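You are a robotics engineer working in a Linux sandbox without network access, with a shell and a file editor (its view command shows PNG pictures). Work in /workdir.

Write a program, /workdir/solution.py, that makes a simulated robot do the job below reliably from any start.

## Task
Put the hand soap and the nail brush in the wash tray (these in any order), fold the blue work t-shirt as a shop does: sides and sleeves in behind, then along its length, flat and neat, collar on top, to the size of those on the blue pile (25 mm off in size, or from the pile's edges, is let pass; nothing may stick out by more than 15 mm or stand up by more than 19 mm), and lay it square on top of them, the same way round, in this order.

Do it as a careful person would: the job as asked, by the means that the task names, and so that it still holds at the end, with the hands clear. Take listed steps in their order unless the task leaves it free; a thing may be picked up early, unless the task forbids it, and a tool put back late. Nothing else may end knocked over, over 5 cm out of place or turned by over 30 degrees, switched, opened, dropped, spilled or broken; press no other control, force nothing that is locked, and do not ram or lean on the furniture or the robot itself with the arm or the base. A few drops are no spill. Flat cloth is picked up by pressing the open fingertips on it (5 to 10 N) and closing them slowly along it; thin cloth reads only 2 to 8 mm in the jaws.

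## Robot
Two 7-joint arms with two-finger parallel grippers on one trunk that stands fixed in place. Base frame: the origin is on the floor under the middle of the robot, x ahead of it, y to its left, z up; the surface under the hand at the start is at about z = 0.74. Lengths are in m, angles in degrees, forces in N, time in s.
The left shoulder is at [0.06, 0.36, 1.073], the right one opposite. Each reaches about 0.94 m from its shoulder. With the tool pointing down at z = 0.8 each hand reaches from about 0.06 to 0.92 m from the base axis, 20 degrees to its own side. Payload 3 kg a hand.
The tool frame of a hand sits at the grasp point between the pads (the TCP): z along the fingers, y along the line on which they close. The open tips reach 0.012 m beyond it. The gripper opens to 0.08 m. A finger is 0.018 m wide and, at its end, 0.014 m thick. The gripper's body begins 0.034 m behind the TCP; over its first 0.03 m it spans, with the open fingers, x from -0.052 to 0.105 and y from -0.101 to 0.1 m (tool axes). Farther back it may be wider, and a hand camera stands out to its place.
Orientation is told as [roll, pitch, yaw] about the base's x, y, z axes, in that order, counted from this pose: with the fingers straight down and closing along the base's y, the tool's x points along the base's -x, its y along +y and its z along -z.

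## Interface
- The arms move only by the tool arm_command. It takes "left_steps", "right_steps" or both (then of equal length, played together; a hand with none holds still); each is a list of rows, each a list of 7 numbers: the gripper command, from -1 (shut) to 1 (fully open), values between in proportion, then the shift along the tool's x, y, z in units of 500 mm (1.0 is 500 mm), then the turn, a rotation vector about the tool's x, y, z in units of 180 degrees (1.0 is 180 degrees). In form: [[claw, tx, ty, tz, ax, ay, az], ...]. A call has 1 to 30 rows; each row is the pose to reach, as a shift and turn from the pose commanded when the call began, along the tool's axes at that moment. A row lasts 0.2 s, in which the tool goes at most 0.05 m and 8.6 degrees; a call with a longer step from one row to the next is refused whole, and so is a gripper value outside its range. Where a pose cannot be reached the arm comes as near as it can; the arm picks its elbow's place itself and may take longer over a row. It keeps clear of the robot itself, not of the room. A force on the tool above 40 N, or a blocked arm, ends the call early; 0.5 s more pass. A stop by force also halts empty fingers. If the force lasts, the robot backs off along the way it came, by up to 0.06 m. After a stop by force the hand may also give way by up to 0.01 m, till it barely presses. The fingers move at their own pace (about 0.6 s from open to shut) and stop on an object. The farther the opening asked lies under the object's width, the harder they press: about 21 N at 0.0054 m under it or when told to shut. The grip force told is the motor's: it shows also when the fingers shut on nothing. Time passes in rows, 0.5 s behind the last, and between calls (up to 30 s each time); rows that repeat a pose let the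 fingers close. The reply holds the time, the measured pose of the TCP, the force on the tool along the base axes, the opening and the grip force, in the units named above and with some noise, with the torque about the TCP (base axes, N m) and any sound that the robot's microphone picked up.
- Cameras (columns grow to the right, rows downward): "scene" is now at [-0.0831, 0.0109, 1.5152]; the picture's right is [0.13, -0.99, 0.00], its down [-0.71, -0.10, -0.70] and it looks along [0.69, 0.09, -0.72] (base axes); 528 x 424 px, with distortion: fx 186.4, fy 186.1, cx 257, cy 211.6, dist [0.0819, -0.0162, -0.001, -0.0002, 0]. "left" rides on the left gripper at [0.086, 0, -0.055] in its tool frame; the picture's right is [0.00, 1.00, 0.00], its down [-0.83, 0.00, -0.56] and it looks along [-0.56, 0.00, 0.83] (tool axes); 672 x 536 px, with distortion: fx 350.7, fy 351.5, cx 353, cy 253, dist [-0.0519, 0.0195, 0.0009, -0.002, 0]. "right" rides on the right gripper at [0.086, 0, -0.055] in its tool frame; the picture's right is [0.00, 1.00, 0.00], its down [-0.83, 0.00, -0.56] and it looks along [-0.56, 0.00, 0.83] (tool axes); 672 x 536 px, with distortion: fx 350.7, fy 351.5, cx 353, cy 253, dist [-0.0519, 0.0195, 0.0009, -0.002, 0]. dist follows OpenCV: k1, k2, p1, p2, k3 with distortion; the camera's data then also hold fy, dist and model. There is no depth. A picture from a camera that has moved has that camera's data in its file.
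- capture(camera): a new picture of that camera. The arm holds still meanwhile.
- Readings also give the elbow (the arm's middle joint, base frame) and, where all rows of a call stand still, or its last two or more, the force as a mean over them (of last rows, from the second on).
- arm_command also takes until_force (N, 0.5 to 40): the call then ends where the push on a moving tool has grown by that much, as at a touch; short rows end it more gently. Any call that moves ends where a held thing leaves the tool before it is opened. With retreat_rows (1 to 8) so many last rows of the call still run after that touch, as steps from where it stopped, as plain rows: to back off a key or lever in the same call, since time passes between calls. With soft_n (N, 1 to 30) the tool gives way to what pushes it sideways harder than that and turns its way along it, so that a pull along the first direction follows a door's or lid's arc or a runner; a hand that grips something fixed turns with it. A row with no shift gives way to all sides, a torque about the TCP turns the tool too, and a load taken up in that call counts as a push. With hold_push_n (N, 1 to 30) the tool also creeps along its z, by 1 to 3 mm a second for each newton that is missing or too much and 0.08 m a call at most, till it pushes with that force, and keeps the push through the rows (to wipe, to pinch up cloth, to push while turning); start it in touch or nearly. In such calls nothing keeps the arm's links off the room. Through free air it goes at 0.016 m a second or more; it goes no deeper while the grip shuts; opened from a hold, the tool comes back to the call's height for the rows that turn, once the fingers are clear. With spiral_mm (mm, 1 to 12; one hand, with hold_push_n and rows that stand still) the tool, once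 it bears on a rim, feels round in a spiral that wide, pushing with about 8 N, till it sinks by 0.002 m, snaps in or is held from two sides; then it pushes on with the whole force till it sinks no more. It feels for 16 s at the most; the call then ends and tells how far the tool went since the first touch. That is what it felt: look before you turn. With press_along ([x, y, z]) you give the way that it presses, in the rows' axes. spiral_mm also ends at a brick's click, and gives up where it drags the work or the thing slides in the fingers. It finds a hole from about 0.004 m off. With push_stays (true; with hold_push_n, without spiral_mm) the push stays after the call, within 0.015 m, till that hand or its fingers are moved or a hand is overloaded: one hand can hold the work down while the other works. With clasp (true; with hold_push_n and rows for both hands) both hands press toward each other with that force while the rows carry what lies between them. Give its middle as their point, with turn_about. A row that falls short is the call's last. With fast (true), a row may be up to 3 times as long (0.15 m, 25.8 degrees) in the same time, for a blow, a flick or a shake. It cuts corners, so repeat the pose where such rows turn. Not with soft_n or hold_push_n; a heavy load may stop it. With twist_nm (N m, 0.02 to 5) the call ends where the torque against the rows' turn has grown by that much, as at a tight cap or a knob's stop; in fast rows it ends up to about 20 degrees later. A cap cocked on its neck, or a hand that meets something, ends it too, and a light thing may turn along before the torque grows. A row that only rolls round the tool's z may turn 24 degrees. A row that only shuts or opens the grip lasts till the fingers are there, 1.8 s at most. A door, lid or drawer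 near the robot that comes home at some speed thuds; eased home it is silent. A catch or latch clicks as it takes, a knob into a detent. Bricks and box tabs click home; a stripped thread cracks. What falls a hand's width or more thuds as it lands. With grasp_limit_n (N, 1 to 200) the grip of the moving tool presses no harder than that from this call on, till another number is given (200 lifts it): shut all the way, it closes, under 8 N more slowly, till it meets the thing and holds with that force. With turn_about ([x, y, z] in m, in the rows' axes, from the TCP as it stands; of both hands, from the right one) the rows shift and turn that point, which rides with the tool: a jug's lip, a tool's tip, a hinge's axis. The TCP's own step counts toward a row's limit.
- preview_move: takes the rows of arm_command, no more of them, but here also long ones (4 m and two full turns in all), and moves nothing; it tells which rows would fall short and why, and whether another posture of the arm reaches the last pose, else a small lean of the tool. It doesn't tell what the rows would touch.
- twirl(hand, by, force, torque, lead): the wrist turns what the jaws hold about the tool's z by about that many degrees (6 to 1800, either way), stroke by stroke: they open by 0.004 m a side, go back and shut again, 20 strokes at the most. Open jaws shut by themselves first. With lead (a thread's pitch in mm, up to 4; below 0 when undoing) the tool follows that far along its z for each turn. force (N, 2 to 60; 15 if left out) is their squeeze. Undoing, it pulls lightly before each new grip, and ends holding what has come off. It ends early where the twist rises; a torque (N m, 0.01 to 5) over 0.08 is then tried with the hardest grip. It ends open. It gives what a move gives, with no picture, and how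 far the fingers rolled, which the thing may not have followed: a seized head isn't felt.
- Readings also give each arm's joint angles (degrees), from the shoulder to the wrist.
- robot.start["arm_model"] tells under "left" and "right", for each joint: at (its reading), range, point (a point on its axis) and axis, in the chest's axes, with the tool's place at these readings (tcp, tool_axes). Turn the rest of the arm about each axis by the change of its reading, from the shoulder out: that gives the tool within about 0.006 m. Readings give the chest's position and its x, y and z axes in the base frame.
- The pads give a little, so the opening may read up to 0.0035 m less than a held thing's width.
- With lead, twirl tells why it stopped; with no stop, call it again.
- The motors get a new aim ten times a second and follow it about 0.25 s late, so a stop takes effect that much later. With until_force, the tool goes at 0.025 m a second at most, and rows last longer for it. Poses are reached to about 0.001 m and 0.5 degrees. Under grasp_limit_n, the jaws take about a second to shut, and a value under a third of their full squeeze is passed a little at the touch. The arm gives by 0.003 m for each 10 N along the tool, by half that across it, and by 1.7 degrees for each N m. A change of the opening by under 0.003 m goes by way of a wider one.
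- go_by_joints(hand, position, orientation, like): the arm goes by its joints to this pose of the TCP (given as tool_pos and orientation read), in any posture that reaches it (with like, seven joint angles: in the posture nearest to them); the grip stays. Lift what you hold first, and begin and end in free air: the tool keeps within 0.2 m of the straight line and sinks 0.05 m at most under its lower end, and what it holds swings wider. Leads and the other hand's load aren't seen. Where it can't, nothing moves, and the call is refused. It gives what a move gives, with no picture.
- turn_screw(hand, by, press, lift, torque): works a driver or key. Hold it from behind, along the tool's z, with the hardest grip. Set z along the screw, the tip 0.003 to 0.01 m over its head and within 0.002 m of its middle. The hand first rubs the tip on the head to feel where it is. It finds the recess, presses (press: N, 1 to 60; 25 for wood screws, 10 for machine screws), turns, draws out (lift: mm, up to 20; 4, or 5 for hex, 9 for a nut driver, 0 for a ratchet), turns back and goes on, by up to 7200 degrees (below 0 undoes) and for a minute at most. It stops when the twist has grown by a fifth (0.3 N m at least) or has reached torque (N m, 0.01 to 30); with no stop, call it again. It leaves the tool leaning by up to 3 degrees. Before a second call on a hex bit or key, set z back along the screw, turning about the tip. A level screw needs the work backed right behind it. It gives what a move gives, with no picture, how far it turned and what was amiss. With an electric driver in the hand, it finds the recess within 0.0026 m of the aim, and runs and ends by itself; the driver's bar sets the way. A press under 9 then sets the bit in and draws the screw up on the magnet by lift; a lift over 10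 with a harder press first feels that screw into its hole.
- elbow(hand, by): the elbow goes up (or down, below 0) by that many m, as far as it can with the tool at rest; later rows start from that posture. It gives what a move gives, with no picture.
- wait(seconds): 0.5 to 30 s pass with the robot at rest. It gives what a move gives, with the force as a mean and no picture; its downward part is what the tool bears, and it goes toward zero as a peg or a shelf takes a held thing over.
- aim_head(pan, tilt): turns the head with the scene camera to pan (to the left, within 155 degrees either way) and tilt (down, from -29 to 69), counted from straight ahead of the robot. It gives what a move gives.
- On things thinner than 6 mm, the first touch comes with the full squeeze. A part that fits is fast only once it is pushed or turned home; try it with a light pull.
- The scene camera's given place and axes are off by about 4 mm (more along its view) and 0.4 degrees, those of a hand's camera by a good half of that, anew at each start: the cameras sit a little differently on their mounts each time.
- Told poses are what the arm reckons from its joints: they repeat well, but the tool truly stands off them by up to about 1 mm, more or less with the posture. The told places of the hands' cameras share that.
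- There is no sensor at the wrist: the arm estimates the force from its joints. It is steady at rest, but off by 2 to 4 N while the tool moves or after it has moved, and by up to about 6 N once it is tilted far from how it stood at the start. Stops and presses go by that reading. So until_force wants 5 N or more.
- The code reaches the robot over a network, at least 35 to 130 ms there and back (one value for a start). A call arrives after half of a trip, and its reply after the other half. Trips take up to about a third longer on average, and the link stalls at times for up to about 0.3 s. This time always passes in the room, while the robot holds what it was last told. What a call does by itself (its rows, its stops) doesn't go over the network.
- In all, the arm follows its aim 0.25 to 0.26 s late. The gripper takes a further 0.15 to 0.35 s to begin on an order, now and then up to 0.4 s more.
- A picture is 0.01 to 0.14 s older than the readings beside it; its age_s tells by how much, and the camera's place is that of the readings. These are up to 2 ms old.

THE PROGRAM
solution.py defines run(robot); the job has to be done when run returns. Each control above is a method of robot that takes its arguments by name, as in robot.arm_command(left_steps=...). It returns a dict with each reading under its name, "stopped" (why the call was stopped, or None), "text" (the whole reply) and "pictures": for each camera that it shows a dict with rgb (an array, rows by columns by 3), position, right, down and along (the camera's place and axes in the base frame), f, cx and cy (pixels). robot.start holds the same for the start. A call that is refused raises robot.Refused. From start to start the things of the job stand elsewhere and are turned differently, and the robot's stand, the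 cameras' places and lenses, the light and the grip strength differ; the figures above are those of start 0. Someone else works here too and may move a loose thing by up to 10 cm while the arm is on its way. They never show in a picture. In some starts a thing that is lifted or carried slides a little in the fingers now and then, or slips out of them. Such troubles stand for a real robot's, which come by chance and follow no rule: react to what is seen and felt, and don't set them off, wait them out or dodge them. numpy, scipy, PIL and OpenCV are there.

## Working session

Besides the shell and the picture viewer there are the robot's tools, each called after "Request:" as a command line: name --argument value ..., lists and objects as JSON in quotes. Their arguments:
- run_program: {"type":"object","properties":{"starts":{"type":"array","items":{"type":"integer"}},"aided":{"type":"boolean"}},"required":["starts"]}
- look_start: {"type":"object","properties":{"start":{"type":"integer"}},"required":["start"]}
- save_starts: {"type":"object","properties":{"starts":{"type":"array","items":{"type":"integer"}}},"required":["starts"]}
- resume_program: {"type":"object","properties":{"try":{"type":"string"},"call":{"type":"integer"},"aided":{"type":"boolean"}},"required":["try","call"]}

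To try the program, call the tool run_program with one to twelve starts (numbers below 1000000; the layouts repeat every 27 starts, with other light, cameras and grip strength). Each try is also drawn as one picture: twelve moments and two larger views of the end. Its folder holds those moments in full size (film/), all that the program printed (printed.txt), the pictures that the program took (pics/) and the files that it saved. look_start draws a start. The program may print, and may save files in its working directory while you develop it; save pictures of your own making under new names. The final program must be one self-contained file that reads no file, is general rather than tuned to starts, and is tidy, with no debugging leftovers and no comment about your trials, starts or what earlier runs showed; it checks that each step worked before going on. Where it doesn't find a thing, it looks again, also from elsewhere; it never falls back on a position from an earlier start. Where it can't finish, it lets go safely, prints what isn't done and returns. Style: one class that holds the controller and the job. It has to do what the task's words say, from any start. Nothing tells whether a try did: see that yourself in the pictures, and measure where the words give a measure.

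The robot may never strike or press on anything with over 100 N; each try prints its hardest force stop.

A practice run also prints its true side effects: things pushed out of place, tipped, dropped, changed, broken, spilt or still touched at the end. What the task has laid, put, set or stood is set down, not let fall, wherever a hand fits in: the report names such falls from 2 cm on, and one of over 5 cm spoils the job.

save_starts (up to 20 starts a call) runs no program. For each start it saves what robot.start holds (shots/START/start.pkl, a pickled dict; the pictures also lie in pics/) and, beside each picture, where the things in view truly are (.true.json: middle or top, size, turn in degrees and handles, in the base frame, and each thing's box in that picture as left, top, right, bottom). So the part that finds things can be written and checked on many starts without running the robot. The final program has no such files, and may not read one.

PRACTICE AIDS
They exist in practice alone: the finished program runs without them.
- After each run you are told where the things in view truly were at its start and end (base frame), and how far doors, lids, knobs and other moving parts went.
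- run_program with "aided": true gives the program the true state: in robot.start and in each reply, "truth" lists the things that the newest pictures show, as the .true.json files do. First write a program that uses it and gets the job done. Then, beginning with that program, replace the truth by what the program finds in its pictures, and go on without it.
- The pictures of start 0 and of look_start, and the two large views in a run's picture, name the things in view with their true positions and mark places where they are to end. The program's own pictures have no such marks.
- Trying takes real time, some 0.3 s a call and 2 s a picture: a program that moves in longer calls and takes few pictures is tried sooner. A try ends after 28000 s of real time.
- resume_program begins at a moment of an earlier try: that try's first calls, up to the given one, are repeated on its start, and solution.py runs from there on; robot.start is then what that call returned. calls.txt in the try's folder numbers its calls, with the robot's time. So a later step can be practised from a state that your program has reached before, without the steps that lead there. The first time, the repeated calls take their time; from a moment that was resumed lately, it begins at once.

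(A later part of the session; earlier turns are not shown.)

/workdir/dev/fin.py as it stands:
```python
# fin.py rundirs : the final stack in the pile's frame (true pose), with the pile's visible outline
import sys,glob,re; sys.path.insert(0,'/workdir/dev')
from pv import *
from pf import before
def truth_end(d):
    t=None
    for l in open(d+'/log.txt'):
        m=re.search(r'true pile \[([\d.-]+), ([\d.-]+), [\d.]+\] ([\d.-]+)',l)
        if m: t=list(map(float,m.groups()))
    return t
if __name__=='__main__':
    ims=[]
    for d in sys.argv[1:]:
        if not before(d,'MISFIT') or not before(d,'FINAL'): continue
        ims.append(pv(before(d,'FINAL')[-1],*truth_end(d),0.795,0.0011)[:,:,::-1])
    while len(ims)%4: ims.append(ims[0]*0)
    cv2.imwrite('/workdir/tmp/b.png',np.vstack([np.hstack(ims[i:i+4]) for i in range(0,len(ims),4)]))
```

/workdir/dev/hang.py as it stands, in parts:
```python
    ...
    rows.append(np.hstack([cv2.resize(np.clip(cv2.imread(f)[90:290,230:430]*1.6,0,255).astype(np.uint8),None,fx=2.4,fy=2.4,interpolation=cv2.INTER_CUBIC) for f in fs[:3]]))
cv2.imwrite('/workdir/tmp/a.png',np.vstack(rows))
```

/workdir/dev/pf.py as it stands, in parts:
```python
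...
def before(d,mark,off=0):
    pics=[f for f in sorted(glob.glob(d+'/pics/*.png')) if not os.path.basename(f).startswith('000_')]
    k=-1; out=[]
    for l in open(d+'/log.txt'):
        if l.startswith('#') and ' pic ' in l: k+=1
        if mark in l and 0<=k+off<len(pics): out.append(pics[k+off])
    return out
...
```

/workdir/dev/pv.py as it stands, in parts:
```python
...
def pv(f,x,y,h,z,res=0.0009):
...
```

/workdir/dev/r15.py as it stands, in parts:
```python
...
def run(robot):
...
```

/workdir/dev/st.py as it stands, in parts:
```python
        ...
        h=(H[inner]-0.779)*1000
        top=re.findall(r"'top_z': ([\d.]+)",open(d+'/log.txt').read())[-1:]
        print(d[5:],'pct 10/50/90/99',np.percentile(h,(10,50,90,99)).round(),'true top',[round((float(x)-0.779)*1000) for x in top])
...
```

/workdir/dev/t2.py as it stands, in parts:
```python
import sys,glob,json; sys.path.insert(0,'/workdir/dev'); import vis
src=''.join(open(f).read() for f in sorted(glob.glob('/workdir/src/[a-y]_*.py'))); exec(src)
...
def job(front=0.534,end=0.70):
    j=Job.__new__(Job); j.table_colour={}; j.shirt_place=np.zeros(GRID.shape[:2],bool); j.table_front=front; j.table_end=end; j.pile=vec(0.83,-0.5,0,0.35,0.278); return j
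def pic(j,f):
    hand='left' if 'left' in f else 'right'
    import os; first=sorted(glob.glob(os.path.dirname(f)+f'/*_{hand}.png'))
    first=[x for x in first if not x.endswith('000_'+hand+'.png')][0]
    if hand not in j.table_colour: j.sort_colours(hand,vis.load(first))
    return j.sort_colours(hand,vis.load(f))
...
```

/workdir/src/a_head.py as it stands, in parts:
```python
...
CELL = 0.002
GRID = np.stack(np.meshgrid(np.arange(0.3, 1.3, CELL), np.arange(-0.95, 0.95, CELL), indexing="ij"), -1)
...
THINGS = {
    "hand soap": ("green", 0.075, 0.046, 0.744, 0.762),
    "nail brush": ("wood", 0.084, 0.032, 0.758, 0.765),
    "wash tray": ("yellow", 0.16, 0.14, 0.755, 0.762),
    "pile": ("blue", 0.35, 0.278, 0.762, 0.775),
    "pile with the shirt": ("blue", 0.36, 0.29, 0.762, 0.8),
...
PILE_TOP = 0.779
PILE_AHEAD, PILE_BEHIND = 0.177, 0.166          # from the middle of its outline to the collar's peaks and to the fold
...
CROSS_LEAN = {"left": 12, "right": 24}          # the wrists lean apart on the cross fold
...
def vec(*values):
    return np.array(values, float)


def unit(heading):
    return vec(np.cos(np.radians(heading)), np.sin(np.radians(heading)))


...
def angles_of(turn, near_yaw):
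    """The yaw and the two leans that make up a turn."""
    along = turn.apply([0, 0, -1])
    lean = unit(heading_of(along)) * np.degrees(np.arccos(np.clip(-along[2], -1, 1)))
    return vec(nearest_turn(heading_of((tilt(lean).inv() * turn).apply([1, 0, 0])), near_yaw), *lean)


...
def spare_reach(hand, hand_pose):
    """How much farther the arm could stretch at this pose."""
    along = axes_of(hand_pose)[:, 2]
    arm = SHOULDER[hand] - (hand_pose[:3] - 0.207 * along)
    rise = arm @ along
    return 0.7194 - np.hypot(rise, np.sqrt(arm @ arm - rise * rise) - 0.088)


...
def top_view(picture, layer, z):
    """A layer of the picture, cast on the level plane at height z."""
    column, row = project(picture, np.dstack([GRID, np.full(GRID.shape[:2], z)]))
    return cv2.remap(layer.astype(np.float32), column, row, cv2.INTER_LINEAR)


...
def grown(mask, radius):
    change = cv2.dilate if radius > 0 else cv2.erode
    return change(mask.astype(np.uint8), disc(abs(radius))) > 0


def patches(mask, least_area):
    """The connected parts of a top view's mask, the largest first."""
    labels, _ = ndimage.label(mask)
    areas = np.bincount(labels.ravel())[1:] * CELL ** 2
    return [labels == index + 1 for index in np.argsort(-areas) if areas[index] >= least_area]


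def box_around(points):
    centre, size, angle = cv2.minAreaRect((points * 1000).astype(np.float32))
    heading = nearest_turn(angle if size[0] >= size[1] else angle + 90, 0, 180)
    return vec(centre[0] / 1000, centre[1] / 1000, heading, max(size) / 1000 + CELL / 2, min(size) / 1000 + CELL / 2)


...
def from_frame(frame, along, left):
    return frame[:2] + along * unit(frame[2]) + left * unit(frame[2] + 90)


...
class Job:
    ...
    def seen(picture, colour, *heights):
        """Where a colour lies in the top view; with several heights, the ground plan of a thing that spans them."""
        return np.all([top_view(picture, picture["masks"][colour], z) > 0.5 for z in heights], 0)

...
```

View /workdir/runs/034_start7/film.png

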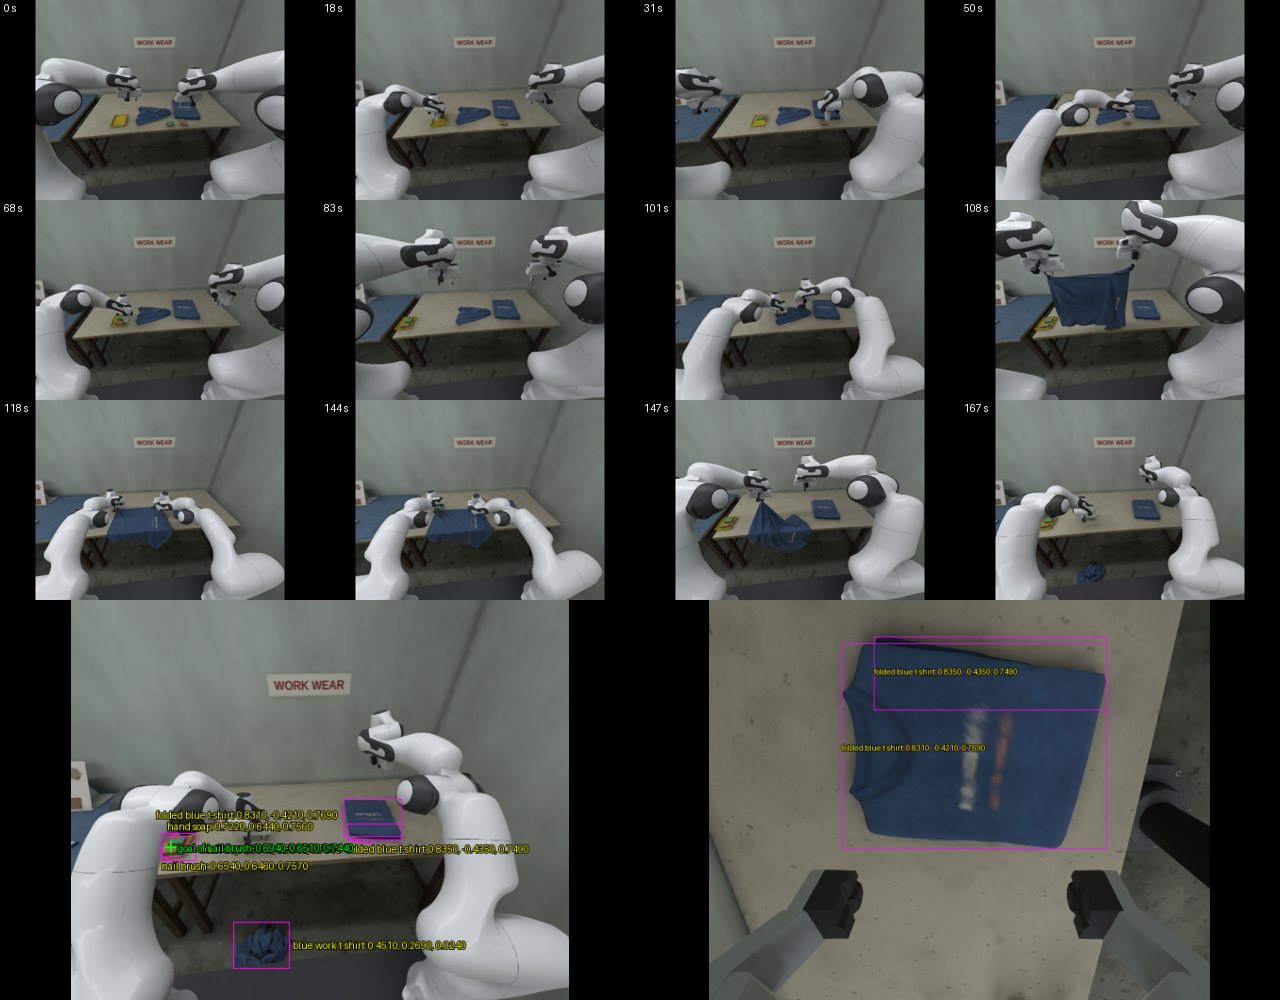

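```bash
cd /workdir; python - <<'E'
import sys; sys.path.insert(0,'/workdir/dev')
from t2 import *
j=job(); p=pic(j,'/workdir/runs/034_start3/pics/138_right.png')
colour, length, width, low, high = THINGS['pile']
mask = ndimage.binary_fill_holes(grown(grown(j.seen(p, colour, low, high), 0.002), -0.002))
mask = grown(grown(mask , -width / 8), width / 8)
hidden = grown(~j.seen(p, "clear", low, high), 0.002)
for patch in patches(mask, 0.55 * length * width):
    box = box_around(GRID[patch]); print(box, patch.sum() * CELL ** 2 / (box[3] * box[4]), (patch&hidden).sum())
v=np.dstack([top_view(p,p['rgb'][...,k],0.77) for k in (2,1,0)]).astype(np.uint8)
v[mask^grown(mask,-0.002)]=(0,0,255)
a=np.zeros((536,672,3),np.uint8); a[:500,:600]=v[::-1,::-1][:,350:950]
cv2.imwrite('/workdir/tmp/a.png',np.hstack([p['rgb'][:,:,::-1],a]))
E
```

```text
[ 0.631 -0.349 33.043  0.351  0.277] 0.9376598140613109 4
[  0.692   0.111 -88.939   0.424   0.251] 0.8451867474827611 97
```

View /workdir/tmp/a.png

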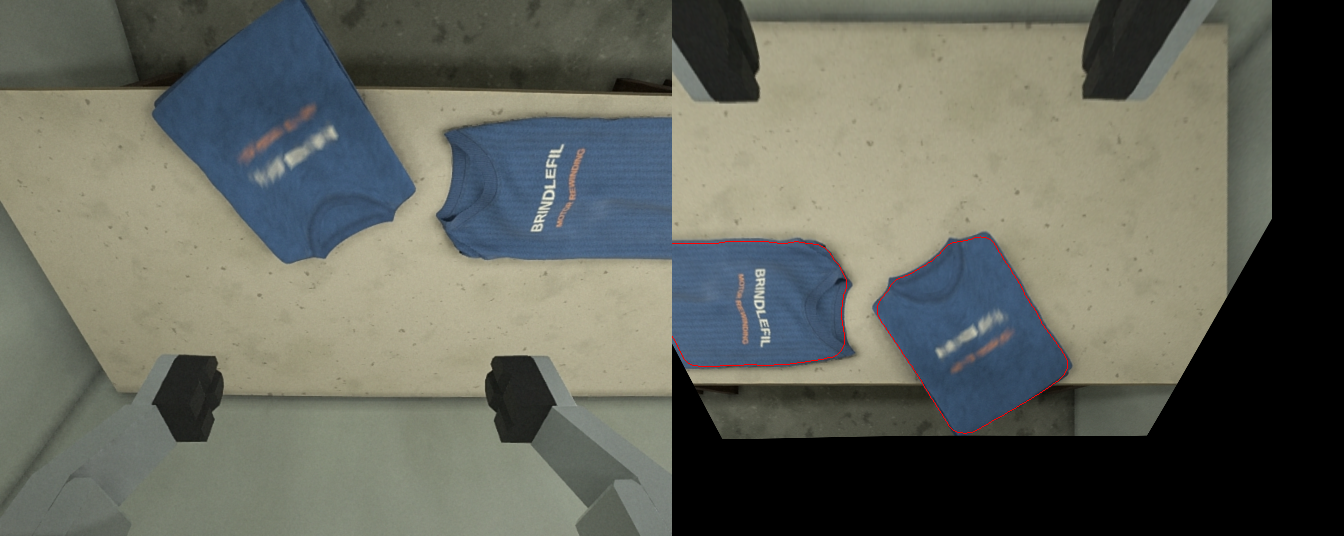

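```bash
cd /workdir; cat dev/pf.py; cat dev/ov.py | head -30; python - <<'E'
import sys; sys.path.insert(0,'/workdir/dev')
from pf import before
fs=[before(f'/workdir/runs/034_start{s}','STRIP')[-1] for s in (0,6,1,2,8,4,10,5,11,3,9)]
import subprocess
subprocess.run(['python','dev/ov.py','/workdir/tmp/a.png','0.0016','0.5','0.88','-0.2','0.66','0.748','3',*fs]) if 'argv[1]' in open('dev/ov.py').read() and False else print(*fs)
E
```

```text
# pf.py MARK [offset] rundirs... : the picture taken last before each MARK line in log.txt (offset pictures later)
import sys,glob,os
def before(d,mark,off=0):
    pics=[f for f in sorted(glob.glob(d+'/pics/*.png')) if not os.path.basename(f).startswith('000_')]
    k=-1; out=[]
    for l in open(d+'/log.txt'):
        if l.startswith('#') and ' pic ' in l: k+=1
        if mark in l and 0<=k+off<len(pics): out.append(pics[k+off])
    return out
if __name__=='__main__':
    for d in sys.argv[3:]: print(*before(d,sys.argv[1],int(sys.argv[2])))
# ov.py out res x0 x1 y0 y1 z cols files...   top views
import sys; sys.path.insert(0,'/workdir/dev')
from vis import *
out=sys.argv[1]; res,x0,x1,y0,y1,z=map(float,sys.argv[2:8]); cols=int(sys.argv[8])
ims=[]
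for f in sys.argv[9:]:
    c=load(f); g=150/np.percentile(c['rgb'].max(2),75)
    im=ortho(c,z,(x0,x1),(y0,y1),res,gain=g*1.35)
    cv2.putText(im,f.replace('runs/','').replace('/pics','')[:-4],(30,14),0,0.45,(0,0,0),1,cv2.LINE_AA); ims.append(im)
while len(ims)%cols: ims.append(np.zeros_like(ims[0]))
save(out,np.vstack([np.hstack(ims[i:i+cols]) for i in range(0,len(ims),cols)]))
/workdir/runs/034_start0/pics/103_left.png /workdir/runs/034_start6/pics/102_left.png /workdir/runs/034_start1/pics/102_left.png /workdir/runs/034_start2/pics/122_left.png /workdir/runs/034_start8/pics/122_left.png /workdir/runs/034_start4/pics/118_left.png /workdir/runs/034_start10/pics/119_left.png /workdir/runs/034_start5/pics/118_left.png /workdir/runs/034_start11/pics/102_left.png /workdir/runs/034_start3/pics/122_left.png /workdir/runs/034_start9/pics/121_left.png
```

```bash
cd /workdir; python dev/ov.py tmp/a.png 0.0016 0.5 0.88 -0.2 0.66 0.752 3 $(python dev/pf.py STRIP 0 runs/034_start{0,6,1,2,8,4,10,5,11,3,9}); python - <<'E'
import sys,cv2,numpy as np; sys.path.insert(0,'/workdir/dev')
from pf import before
rows=[]
for s in (0,2,8,5):
    d=f'/workdir/runs/034_start{s}'
    fs=[before(d,'HANG',-1)[0],before(d,'HANG',0)[0],before(d,'HANG',-1)[1],before(d,'HANG',0)[1]]
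    rows.append(np.hstack([cv2.resize(np.clip(cv2.imread(f)*1.3,0,255).astype(np.uint8),None,fx=0.6,fy=0.6,interpolation=cv2.INTER_AREA) for f in fs]))
cv2.imwrite('/workdir/tmp/b.png',np.vstack(rows))
E
grep -h "HANG" runs/034_start{0,2,8,5}/log.txt | cut -c1-150; grep -h -A2 "pinch>grip" runs/034_start{0,6,1,2,8,4,10,5,11}/log.txt | grep -o "op [0-9.]*" | tr '\n' ' '
```

```text
   HANG [17.3, 35.8, 12.5, 61.4, 11.5, 68.7, -113.5] [-3.8, -5.3, 23.8, 120.3, 11.8, 41.2, -32.8] 0.8838834764831845
   HANG [64.7, 60.7, -43.8, 45.4, -34.3, 48.2, -4.0] [-19.8, 34.8, 18.6, 69.1, 36.1, 65.7, -147.7] -0.14696947379156777
   HANG [16.6, 33.8, 15.8, 65.3, 9.4, 66.5, -111.2] [-9.5, -1.4, 30.8, 116.2, 8.9, 41.3, -30.1] -0.7071067811865475
   HANG [60.7, 60.8, -36.8, 41.6, -39.9, 49.7, -3.7] [-26.9, 30.3, 31.1, 79.8, 31.5, 57.8, -144.7] 0.747054144614921
   HANG [13.4, 34.6, 20.5, 65.1, 6.4, 66.2, -110.3] [-16.2, -2.3, 37.0, 116.8, 10.3, 41.6, -31.4] 0.07071067811865472
   HANG [61.0, 59.3, -35.5, 44.0, -42.4, 48.3, -2.7] [-32.1, 32.6, 37.9, 79.0, 26.7, 56.9, -142.6] 0.41242828419884286
   HANG [25.3, 31.6, 4.4, 67.9, 8.4, 63.3, -112.6] [18.5, 0.6, 3.1, 110.9, 2.9, 52.1, -25.8] 0.848528137423857
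   HANG [63.4, 59.5, -39.8, 45.6, -36.2, 46.4, -14.0] [-7.0, 27.0, 3.9, 78.8, 40.9, 60.3, -153.7] 1.6952012649192867
op 0.0037 op 0.0061 op 0.0061 op 0.0085 op 0.0071 op 0.004 op 0.0044 op 0.0048 op 0.0064 op 0.0084 op 0.0033 op 0.0051 op 0.0042 op 0.0072 op 0.0084 op 0.0048 op 0.0038 op 0.0045 op 0.0066 op 0.0063 op 0.0088 op 0.0073 op 0.0041 op 0.0049 op 0.0045 op 0.0041 op 0.0049 op 0.007 op 0.0083 op 0.0034 op 0.0047 op 0.0062 op 0.0084 op 0.0077 op 0.0073 op 0.0045 op 0.008 op 0.0085 op 0.0034 op 0.0046 op 0.006 op 0.0083 op 0.0087 op 0.0029 op 0.004 op 0.0065 op 0.0079 op 0.0076 
```

View /workdir/tmp/a.png

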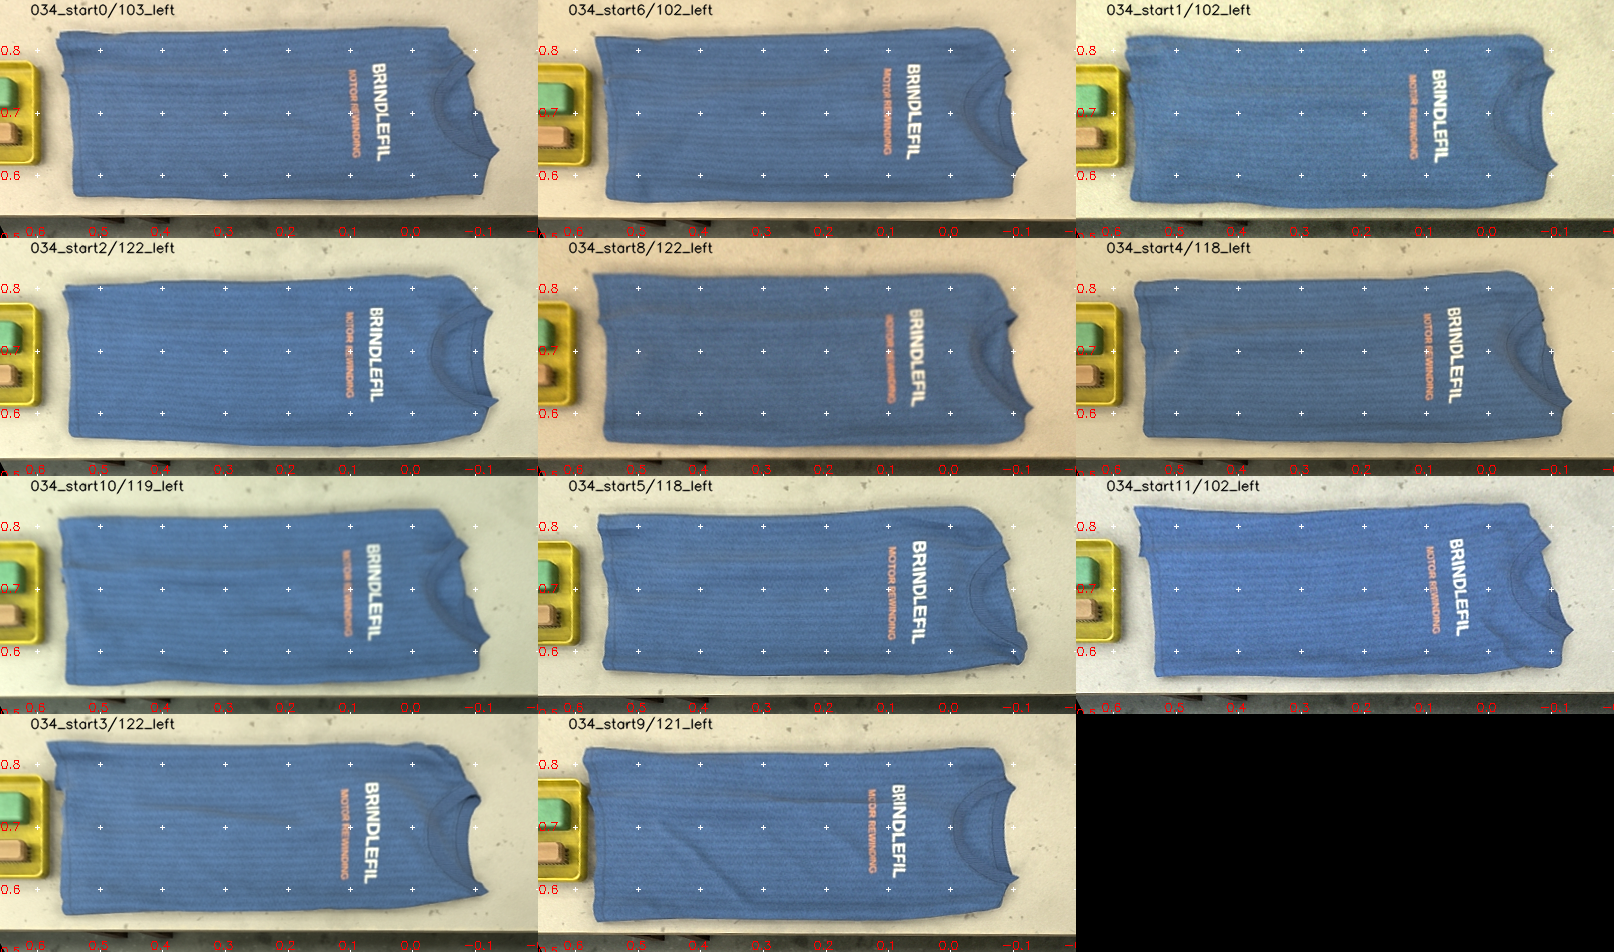

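View /workdir/tmp/b.png

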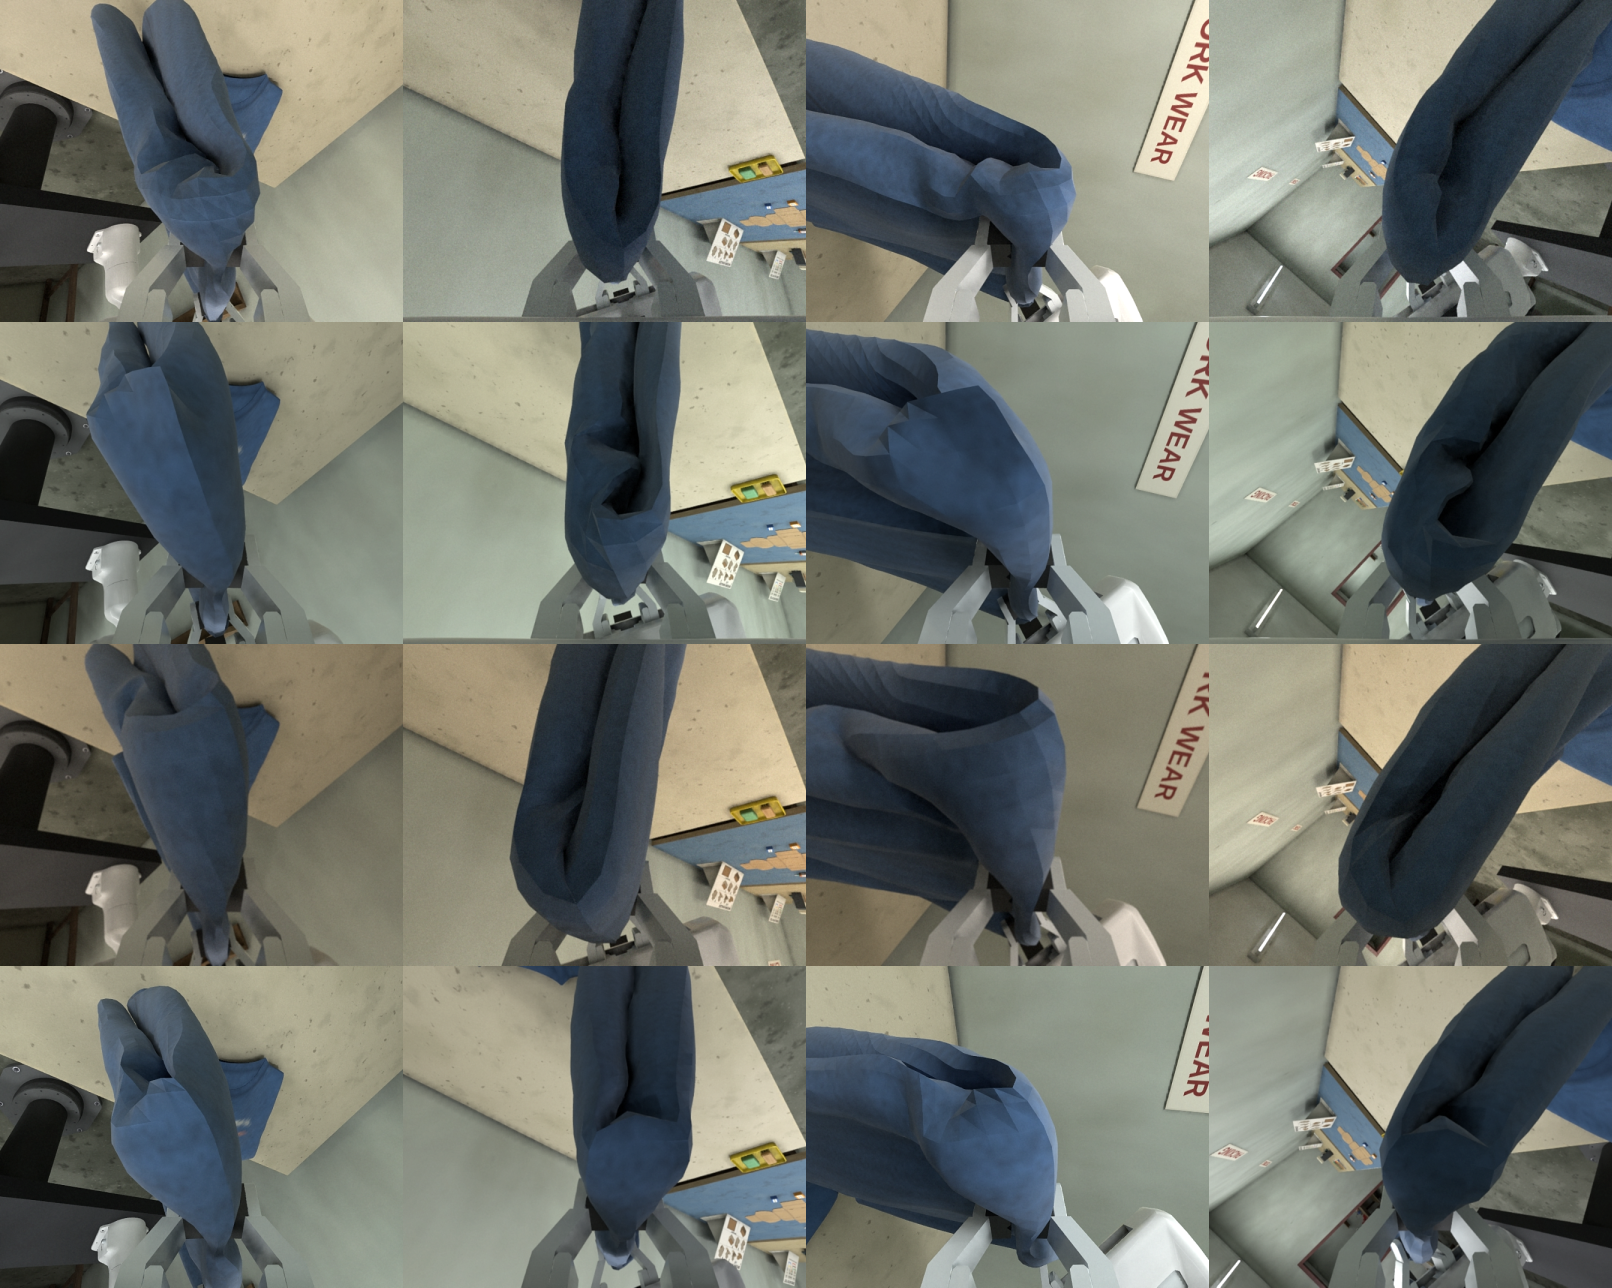

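```bash
cd /workdir; python - <<'E'
import sys; sys.path.insert(0,'/workdir/dev')
from t2 import *
def swing(hand,side,middle,z,heading,half,pitch):
    pinched = Rotation.from_euler("zx", (-90 * side, -CROSS_LEAN[hand] * side), degrees=True)
    for sw in range(0,40,2):
        t=Rotation.from_euler("yxz", (-pitch, 0, heading - sw * side), degrees=True) * pinched
        o=vec(*middle + side * half * unit(heading + 90), z, *angles_of(t, heading - 90 * side))
        if spare_reach(hand,o)>=0.006: return sw
    return -1
for pile in (vec(0.641,-0.352,31),vec(0.63,-0.345,33),vec(0.62,-0.335,35),vec(0.65,-0.365,30)):
    print(pile)
    for ahead,height in ((0.345,0.37),(0.335,0.33),(0.18,0.195),(0.065,0.075),(0.015,0.03)):
        print('  ',ahead,[(p,swing('left',1,from_frame(pile,ahead-PILE_BEHIND,0),PILE_TOP+height,pile[2],0.07,p)) for p in (20,30,40,50,60,72,85)])
E
for s in 0 6 1 2 8 4 10 5 11; do grep "spot pile " runs/034_start$s/log.txt | tail -1; done
python - <<'E'
import sys,cv2,numpy as np; sys.path.insert(0,'/workdir/dev')
from pf import before
rows=[]
for s in (0,5,11):
    d=f'/workdir/runs/034_start{s}'
    fs=before(d,'STEREO')
    rows.append(np.hstack([np.clip(cv2.imread(f)[:400,40:640]*1.4,0,255).astype(np.uint8) for f in (fs[0],fs[2])]))
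cv2.imwrite('/workdir/tmp/b.png',np.vstack(rows))
E
```

```text
[ 0.641 -0.352 31.   ]
   0.345 [(20, -1), (30, -1), (40, -1), (50, 22), (60, 14), (72, 8), (85, 6)]
   0.335 [(20, -1), (30, -1), (40, 26), (50, 16), (60, 10), (72, 6), (85, 4)]
   0.18 [(20, 6), (30, 2), (40, 0), (50, 0), (60, 0), (72, 0), (85, 2)]
   0.065 [(20, 0), (30, 2), (40, 4), (50, 6), (60, 8), (72, 10), (85, 12)]
   0.015 [(20, 8), (30, 8), (40, 10), (50, 12), (60, 14), (72, 16), (85, 20)]
[ 0.63  -0.345 33.   ]
   0.345 [(20, -1), (30, -1), (40, 22), (50, 12), (60, 8), (72, 4), (85, 2)]
   0.335 [(20, -1), (30, 30), (40, 14), (50, 8), (60, 4), (72, 0), (85, 0)]
   0.18 [(20, 0), (30, 0), (40, 0), (50, 0), (60, 0), (72, 0), (85, 0)]
   0.065 [(20, 0), (30, 0), (40, 2), (50, 4), (60, 6), (72, 10), (85, 12)]
   0.015 [(20, 4), (30, 8), (40, 10), (50, 12), (60, 14), (72, 18), (85, 20)]
[ 0.62  -0.335 35.   ]
   0.345 [(20, -1), (30, 24), (40, 10), (50, 4), (60, 0), (72, 0), (85, 0)]
   0.335 [(20, -1), (30, 12), (40, 4), (50, 0), (60, 0), (72, 0), (85, 0)]
   0.18 [(20, 0), (30, 0), (40, 0), (50, 0), (60, 0), (72, 0), (85, 0)]
   0.065 [(20, 0), (30, 0), (40, 0), (50, 4), (60, 6), (72, 8), (85, 12)]
   0.015 [(20, 0), (30, 4), (40, 8), (50, 10), (60, 14), (72, 16), (85, 20)]
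[ 0.65  -0.365 30.   ]
   0.345 [(20, -1), (30, -1), (40, -1), (50, -1), (60, 26), (72, 18), (85, 14)]
   0.335 [(20, -1), (30, -1), (40, -1), (50, 28), (60, 18), (72, 14), (85, 10)]
   0.18 [(20, 26), (30, 12), (40, 8), (50, 6), (60, 4), (72, 4), (85, 6)]
   0.065 [(20, 14), (30, 10), (40, 10), (50, 10), (60, 12), (72, 14), (85, 16)]
   0.015 [(20, 20), (30, 16), (40, 16), (50, 16), (60, 18), (72, 20), (85, 24)]
   spot pile [ 0.638 -0.362 31.436  0.345  0.274]
   spot pile [ 0.644 -0.361 31.021  0.344  0.274]
   spot pile [ 0.643 -0.362 29.642  0.352  0.279]
   spot pile [ 0.628 -0.341 30.645  0.345  0.274]
   spot pile [ 0.629 -0.345 30.048  0.35   0.277]
   spot pile [ 0.642 -0.372 30.489  0.347  0.274]
   spot pile [ 0.644 -0.369 29.245  0.344  0.272]
   spot pile [ 0.63  -0.357 32.048  0.348  0.276]
   spot pile [ 0.646 -0.35  31.175  0.348  0.276]
```

View /workdir/tmp/b.png

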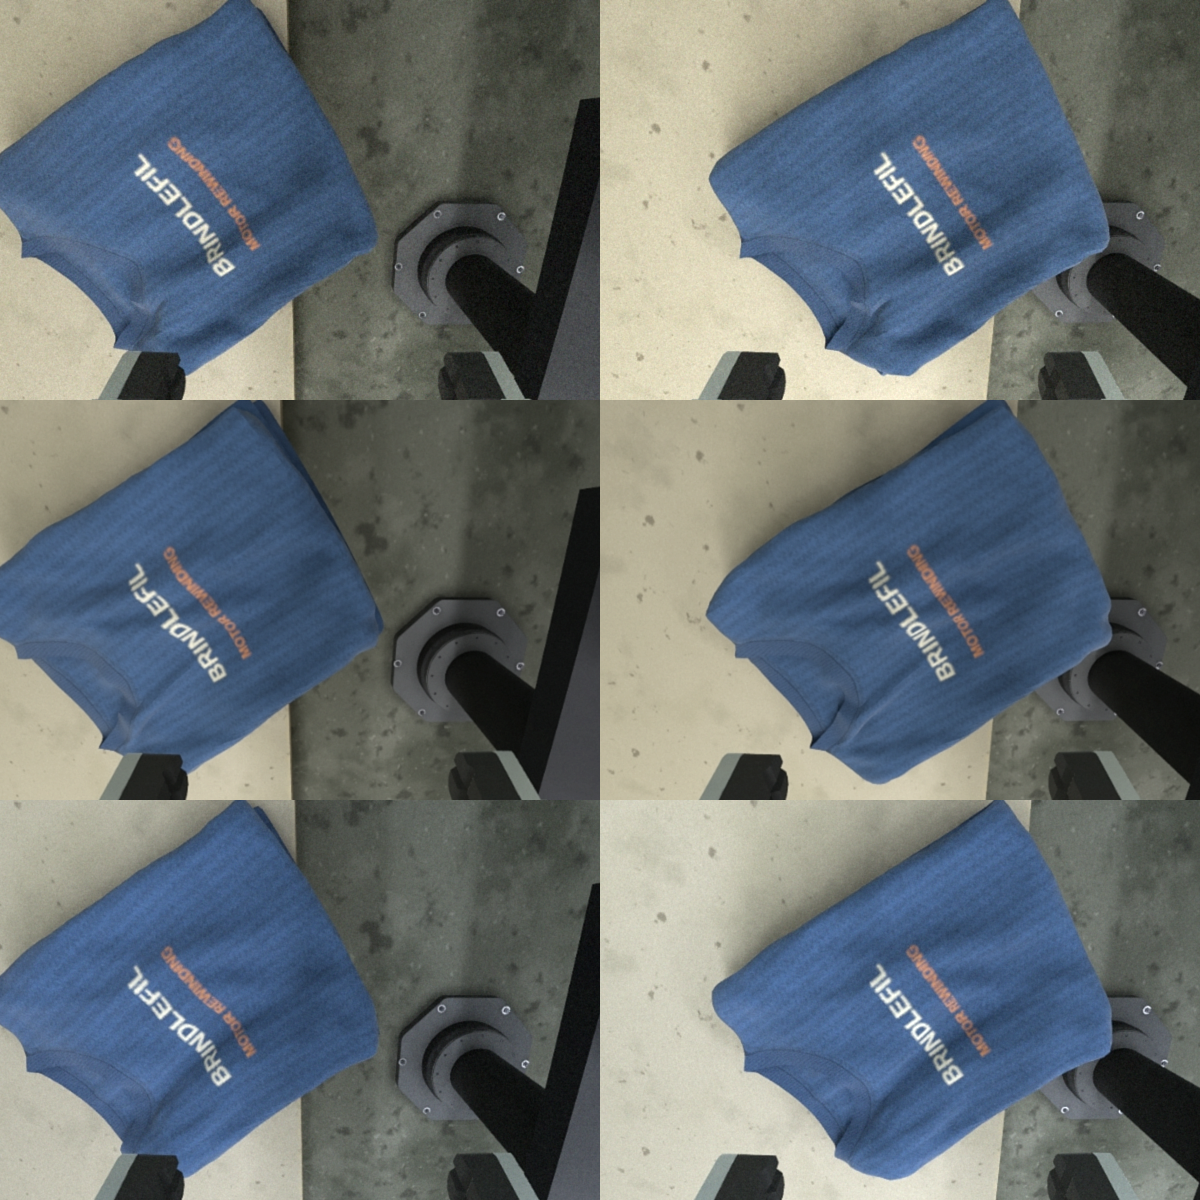

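```bash
cd /workdir; for s in 3 13 5 22; do echo == $s; awk '/MISFIT/{f=1} f' runs/032_start$s/log.txt | grep -E -A1 "speed|STOP|spot pile|return_pile>shove" | grep -E "STOP|spot pile|^      r " | awk '/STOP/{print "STOP", $2, $5,$6,$7,$8,$9,$10,$11,$12,$13,$14; s=1; next} /spot/{print; s=0; next} s{print; s=0}' | cut -c1-170; grep -m1 "spot pile \[" runs/032_start$s/log.txt; done; grep -h -A2 STOP runs/034_start{1,9}/log.txt | cut -c1-200
```

```text
== 3
STOP t=247.0 STOP stopped in row 6 (right hand): the force on
      r [ 0.677 -0.194  0.757] [-62.   7. -12.] op 0.0799 F [0.6, 0.1, -0.6]  OFF [-0.113  0.153  0.002 24.696  5.891  1.605]
   spot pile with the shirt [ 0.651 -0.387 26.357  0.366  0.294]
STOP t=261.0 STOP stopped in row 11 (right hand): the force on
      r [ 0.771 -0.282  0.755] [-80.   2. -14.] op 0.0799 F [0.3, 0.5, -0.9]  OFF [-0.036  0.073 -0.001 11.193  2.512  0.273]
   spot pile with the shirt [ 0.664 -0.457  4.303  0.366  0.289]
   spot pile with the shirt [  0.656  -0.503 -11.029   0.366   0.289]
STOP t=288.2 STOP stopped in row 7 (right hand): the force on
      r [ 0.517 -0.468  0.757] [-12.   9.  -2.] op 0.0799 F [0.0, -1.0, 0.3]  OFF [-0.112  0.02   0.001  1.37  -0.263  0.196]
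   spot pile with the shirt [  0.707  -0.515 -11.683   0.366   0.289]
STOP t=300.3 STOP stopped in row 6 (right hand): the force on
      r [ 0.557 -0.478  0.756] [-12.   9.  -2.] op 0.0799 F [0.0, 0.9, -0.2]  OFF [-0.072  0.012  0.     1.061 -0.392  0.069]
   spot pile with the shirt [  0.748  -0.524 -11.579   0.367   0.289]
   spot pile with the shirt [  0.818  -0.538 -12.694   0.367   0.289]
   spot pile [  0.806  -0.533 -12.549   0.346   0.277]
== 13
   spot pile with the shirt [ 0.673 -0.467  4.409  0.356  0.296]
STOP t=262.4 STOP stopped in row 13 (right hand): the force on
      r [ 0.643 -0.432  0.756] [-3. 10. -1.] op 0.0799 F [0.0, -0.2, 1.2]  OFF [-0.024 -0.002  0.001  1.058 -0.303 -0.098]
   spot pile with the shirt [ 0.829 -0.463 -0.364  0.356  0.298]
   spot pile with the shirt [ 0.848 -0.464 -2.423  0.353  0.297]
   spot pile [ 0.847 -0.472 -3.394  0.344  0.276]
== 5
STOP t=307.2 STOP stopped in row 8 (right hand): the force on
      r [ 0.718 -0.212  0.759] [-68.   5. -13.] op 0.08 F [-1.0, -1.0, -1.8]  OFF [-0.082  0.124  0.003 19.122  3.991  0.811]
   spot pile with the shirt [ 0.667 -0.407 19.402  0.359  0.302]
   spot pile with the shirt [ 0.673 -0.496 -7.037  0.359  0.3  ]
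   spot pile with the shirt [  0.802  -0.516 -11.22    0.358   0.3  ]
   spot pile [  0.794  -0.516 -11.37    0.347   0.279]
== 22
STOP t=235.5 STOP stopped in row 6 (right hand): the force on
      r [ 0.7   -0.189  0.756] [-65.   5. -13.] op 0.0799 F [-0.7, -0.7, -1.5]  OFF [-0.058  0.069  0.001 12.098  2.351  0.736]
   spot pile with the shirt [ 0.66  -0.378 24.194  0.358  0.285]
   spot pile with the shirt [ 0.671 -0.434  8.744  0.358  0.28 ]
STOP t=261.7 STOP stopped in row 10 (right hand): the force on
      r [ 0.578 -0.426  0.754] [ 6. 10.  1.] op 0.0799 F [-0.4, 0.1, -0.2]  OFF [-0.054 -0.011 -0.001  1.911 -0.071  0.726]
   spot pile with the shirt [ 0.768 -0.413  8.462  0.359  0.282]
   spot pile with the shirt [ 0.822 -0.401  6.688  0.36   0.281]
   spot pile [ 0.815 -0.42   3.904  0.346  0.277]
#10 t=18.7 r=31 stow>carry {'until_force': 6} STOP stopped in row 2 (left hand): the force on the tool changed by as much
      l [0.721 0.327 0.762] [-90.  -0.   0.] op 0.0456 F [-0.5, -1.5, -1.2]  OFF [ 0.001 -0.001  0.006  0.3   -0.101  0.099]
        q [-12.5, 47.5, 16.5, 98.2, -20.4, 37.4, -74.5]
--
#23 t=40.3 r=64 stow>carry {'until_force': 6} STOP stopped in row 2 (right hand): the force on the tool changed by as muc
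      r [ 0.606 -0.16   0.758] [90.  0.  0.] op 0.0315 F [-0.1, -1.7, 1.8]  OFF [0.    0.    0.006 0.2   0.3   0.101]
        q [14.8, 36.9, 4.8, 118.1, -6.8, 24.9, -65.3]
--
#33 t=60.6 r=94 stow>carry {'until_force': 6} STOP stopped in row 2 (left hand): the force on the tool changed by as much
      l [0.659 0.333 0.763] [-90.   0.  -0.] op 0.0315 F [0.4, -1.0, -0.4]  OFF [-0.     0.001  0.007 -0.1    0.2   -0.2  ]
        q [-22.4, 41.6, 23.9, 113.0, -30.6, 31.4, -67.5]
--
#87 t=169.4 r=1361 fetch_pile>drag_pile  STOP stopped in row 7 (right hand): the force on the tool passed its limit 
      r [ 0.784 -0.412  0.792] [-2. 12. -0.] op 0.0798 F [-0.6, -0.4, 0.0]  OFF [ 0.     0.     0.006  0.031 -0.2    0.012]
        q [0.1, 48.4, -4.6, 92.4, 7.9, 27.6, -7.8]
--
#92 t=179.4 r=1373 fetch_pile>drag_pile  STOP stopped in row 7 (right hand): the force on the tool passed its limit 
      r [ 0.782 -0.413  0.791] [-1. 12. -0.] op 0.0801 F [-0.6, -1.3, 2.9]  OFF [-0.001 -0.001  0.005  0.24   0.101  0.048]
        q [-0.7, 48.2, -3.8, 93.1, 6.9, 26.9, -7.4]
--
#10 t=17.8 r=30 stow>carry {'until_force': 6} STOP stopped in row 2 (left hand): the force on the tool changed by as much
      l [0.718 0.327 0.762] [-90.   0.   0.] op 0.046 F [-0.1, 1.3, -0.3]  OFF [ 0.    -0.     0.006  0.     0.     0.   ]
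        q [-10.8, 46.8, 14.5, 99.1, -18.0, 36.4, -76.1]
--
#23 t=38.8 r=61 stow>carry {'until_force': 6} STOP stopped in row 2 (right hand): the force on the tool changed by as muc
      r [ 0.6   -0.146  0.758] [90. -0. -0.] op 0.0313 F [2.0, 0.6, -0.4]  OFF [ 0.    -0.     0.006 -0.1   -0.    -0.1  ]
        q [11.3, 37.3, 9.4, 117.7, -13.3, 26.1, -59.1]
--
#33 t=58.8 r=91 stow>carry {'until_force': 6} STOP stopped in row 2 (left hand): the force on the tool changed by as much
      l [0.657 0.335 0.76 ] [-90.  -0.   0.] op 0.0315 F [0.6, 1.4, 0.7]  OFF [-0.     0.001  0.004  0.    -0.     0.3  ]
        q [-19.9, 41.0, 21.3, 113.3, -28.3, 30.8, -68.7]
--
#124 t=253.3 r=2005 attempt>put_down  STOP stopped in row 4 (left hand): the force on the tool passed its limit a
      l [0.734 0.114 1.045] [-163.    1.   -8.] op 0.0069 F [2.5, 1.5, -0.3]  OFF [ 0.034  0.012  0.245  1.159  1.285 -8.086]
        q [-26.7, 88.2, 110.2, 76.4, -88.7, 103.0, -111.8]
--
#125 t=254.7 r=2018 attempt>put_down {'until_force': 6} STOP stopped in row 2 (left hand): the force on the tool changed by as much
      l [0.735 0.115 1.034] [-162.    1.   -8.] op 0.0069 F [4.8, 3.1, -0.5]  OFF [ 0.035  0.013  0.279  1.243  1.428 -7.834]
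        q [-27.9, 87.2, 107.4, 77.4, -87.0, 100.7, -111.7]
```

```bash
cd /workdir; cat dev/pv.py; python - <<'E'
import sys,re; sys.path.insert(0,'/workdir/dev')
from pv import *
from pf import before
from fin import truth_end
top=[];bot=[]
for s in (2,3,5,13,22,25):
    d=f'/workdir/runs/032_start{s}'
    t=None;tops=[]
    for l in open(d+'/log.txt'):
        if 'MISFIT' in l: tm=t; tops.append('|')
        m=re.search(r'spot pile \[([^\]]+)\]',l)
        if m: t=list(map(float,m.group(1).split()))[:3]
        m=re.search(r"'top_z': ([\d.]+)",l)
        if m: tops.append(m.group(1))
    i=tops.index('|'); print(s,tops[i-2:])
    tm=[*from_frame(vec(*tm),0.014,0.003),tm[2]]
    top.append(pv(before(d,'MISFIT')[-1],*tm,0.795,0.0016)[:,:,::-1]); bot.append(pv(before(d,'FINAL')[-1],*truth_end(d),0.795,0.0016)[:,:,::-1])
cv2.imwrite('/workdir/tmp/b.png',np.vstack([np.hstack(top),np.hstack(bot)]))
E
```

```text
# pv.py out z cols  file:x,y,heading ...   top view in the pile's frame with the true rectangle
import sys; sys.path.insert(0,'/workdir/dev')
from vis import *
def pv(f,x,y,h,z,res=0.0009):
    c=load(f); g=1.35*150/np.percentile(c['rgb'].max(2),75)
    A,L=np.meshgrid(np.arange(0.26,-0.26,-res),np.arange(0.22,-0.22,-res),indexing='ij'); a=np.radians(h)
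    P=np.stack([x+A*np.cos(a)-L*np.sin(a),y+A*np.sin(a)+L*np.cos(a),np.full_like(A,z)],-1)
    uv=project(c,P).astype(np.float32)
    im=np.clip(cv2.remap(c['rgb'],uv[...,0],uv[...,1],cv2.INTER_CUBIC)*g,0,255).astype(np.uint8)
    px=lambda a,l:(int(round((0.22-l)/res)),int(round((0.26-a)/res)))
    cv2.rectangle(im,px(0.186,0.143),px(-0.186,-0.143),(255,0,0),1)
    for a in np.arange(-0.2,0.21,0.05):
        for l in np.arange(-0.2,0.21,0.05): cv2.drawMarker(im,px(a,l),(255,255,255),cv2.MARKER_CROSS,4)
    cv2.putText(im,f.replace('runs/','').replace('/pics','')[:-4],(5,14),0,0.45,(0,0,0),1,cv2.LINE_AA)
    return im
if __name__=='__main__':
    ims=[pv(s.split(':')[0],*map(float,s.split(':')[1].split(',')),float(sys.argv[2])) for s in sys.argv[4:]]; cols=int(sys.argv[3])
    while len(ims)%cols: ims.append(np.zeros_like(ims[0]))
    save(sys.argv[1],np.vstack([np.hstack(ims[i:i+cols]) for i in range(0,len(ims),cols)]))
2 ['0.829', '0.829', '|', '0.828', '0.828', '0.828', '0.828', '0.828', '0.828', '0.828', '0.828', '0.828']Traceback (most recent call last):
  File "<stdin>", line 16, in <module>
NameError: name 'from_frame' is not defined
```

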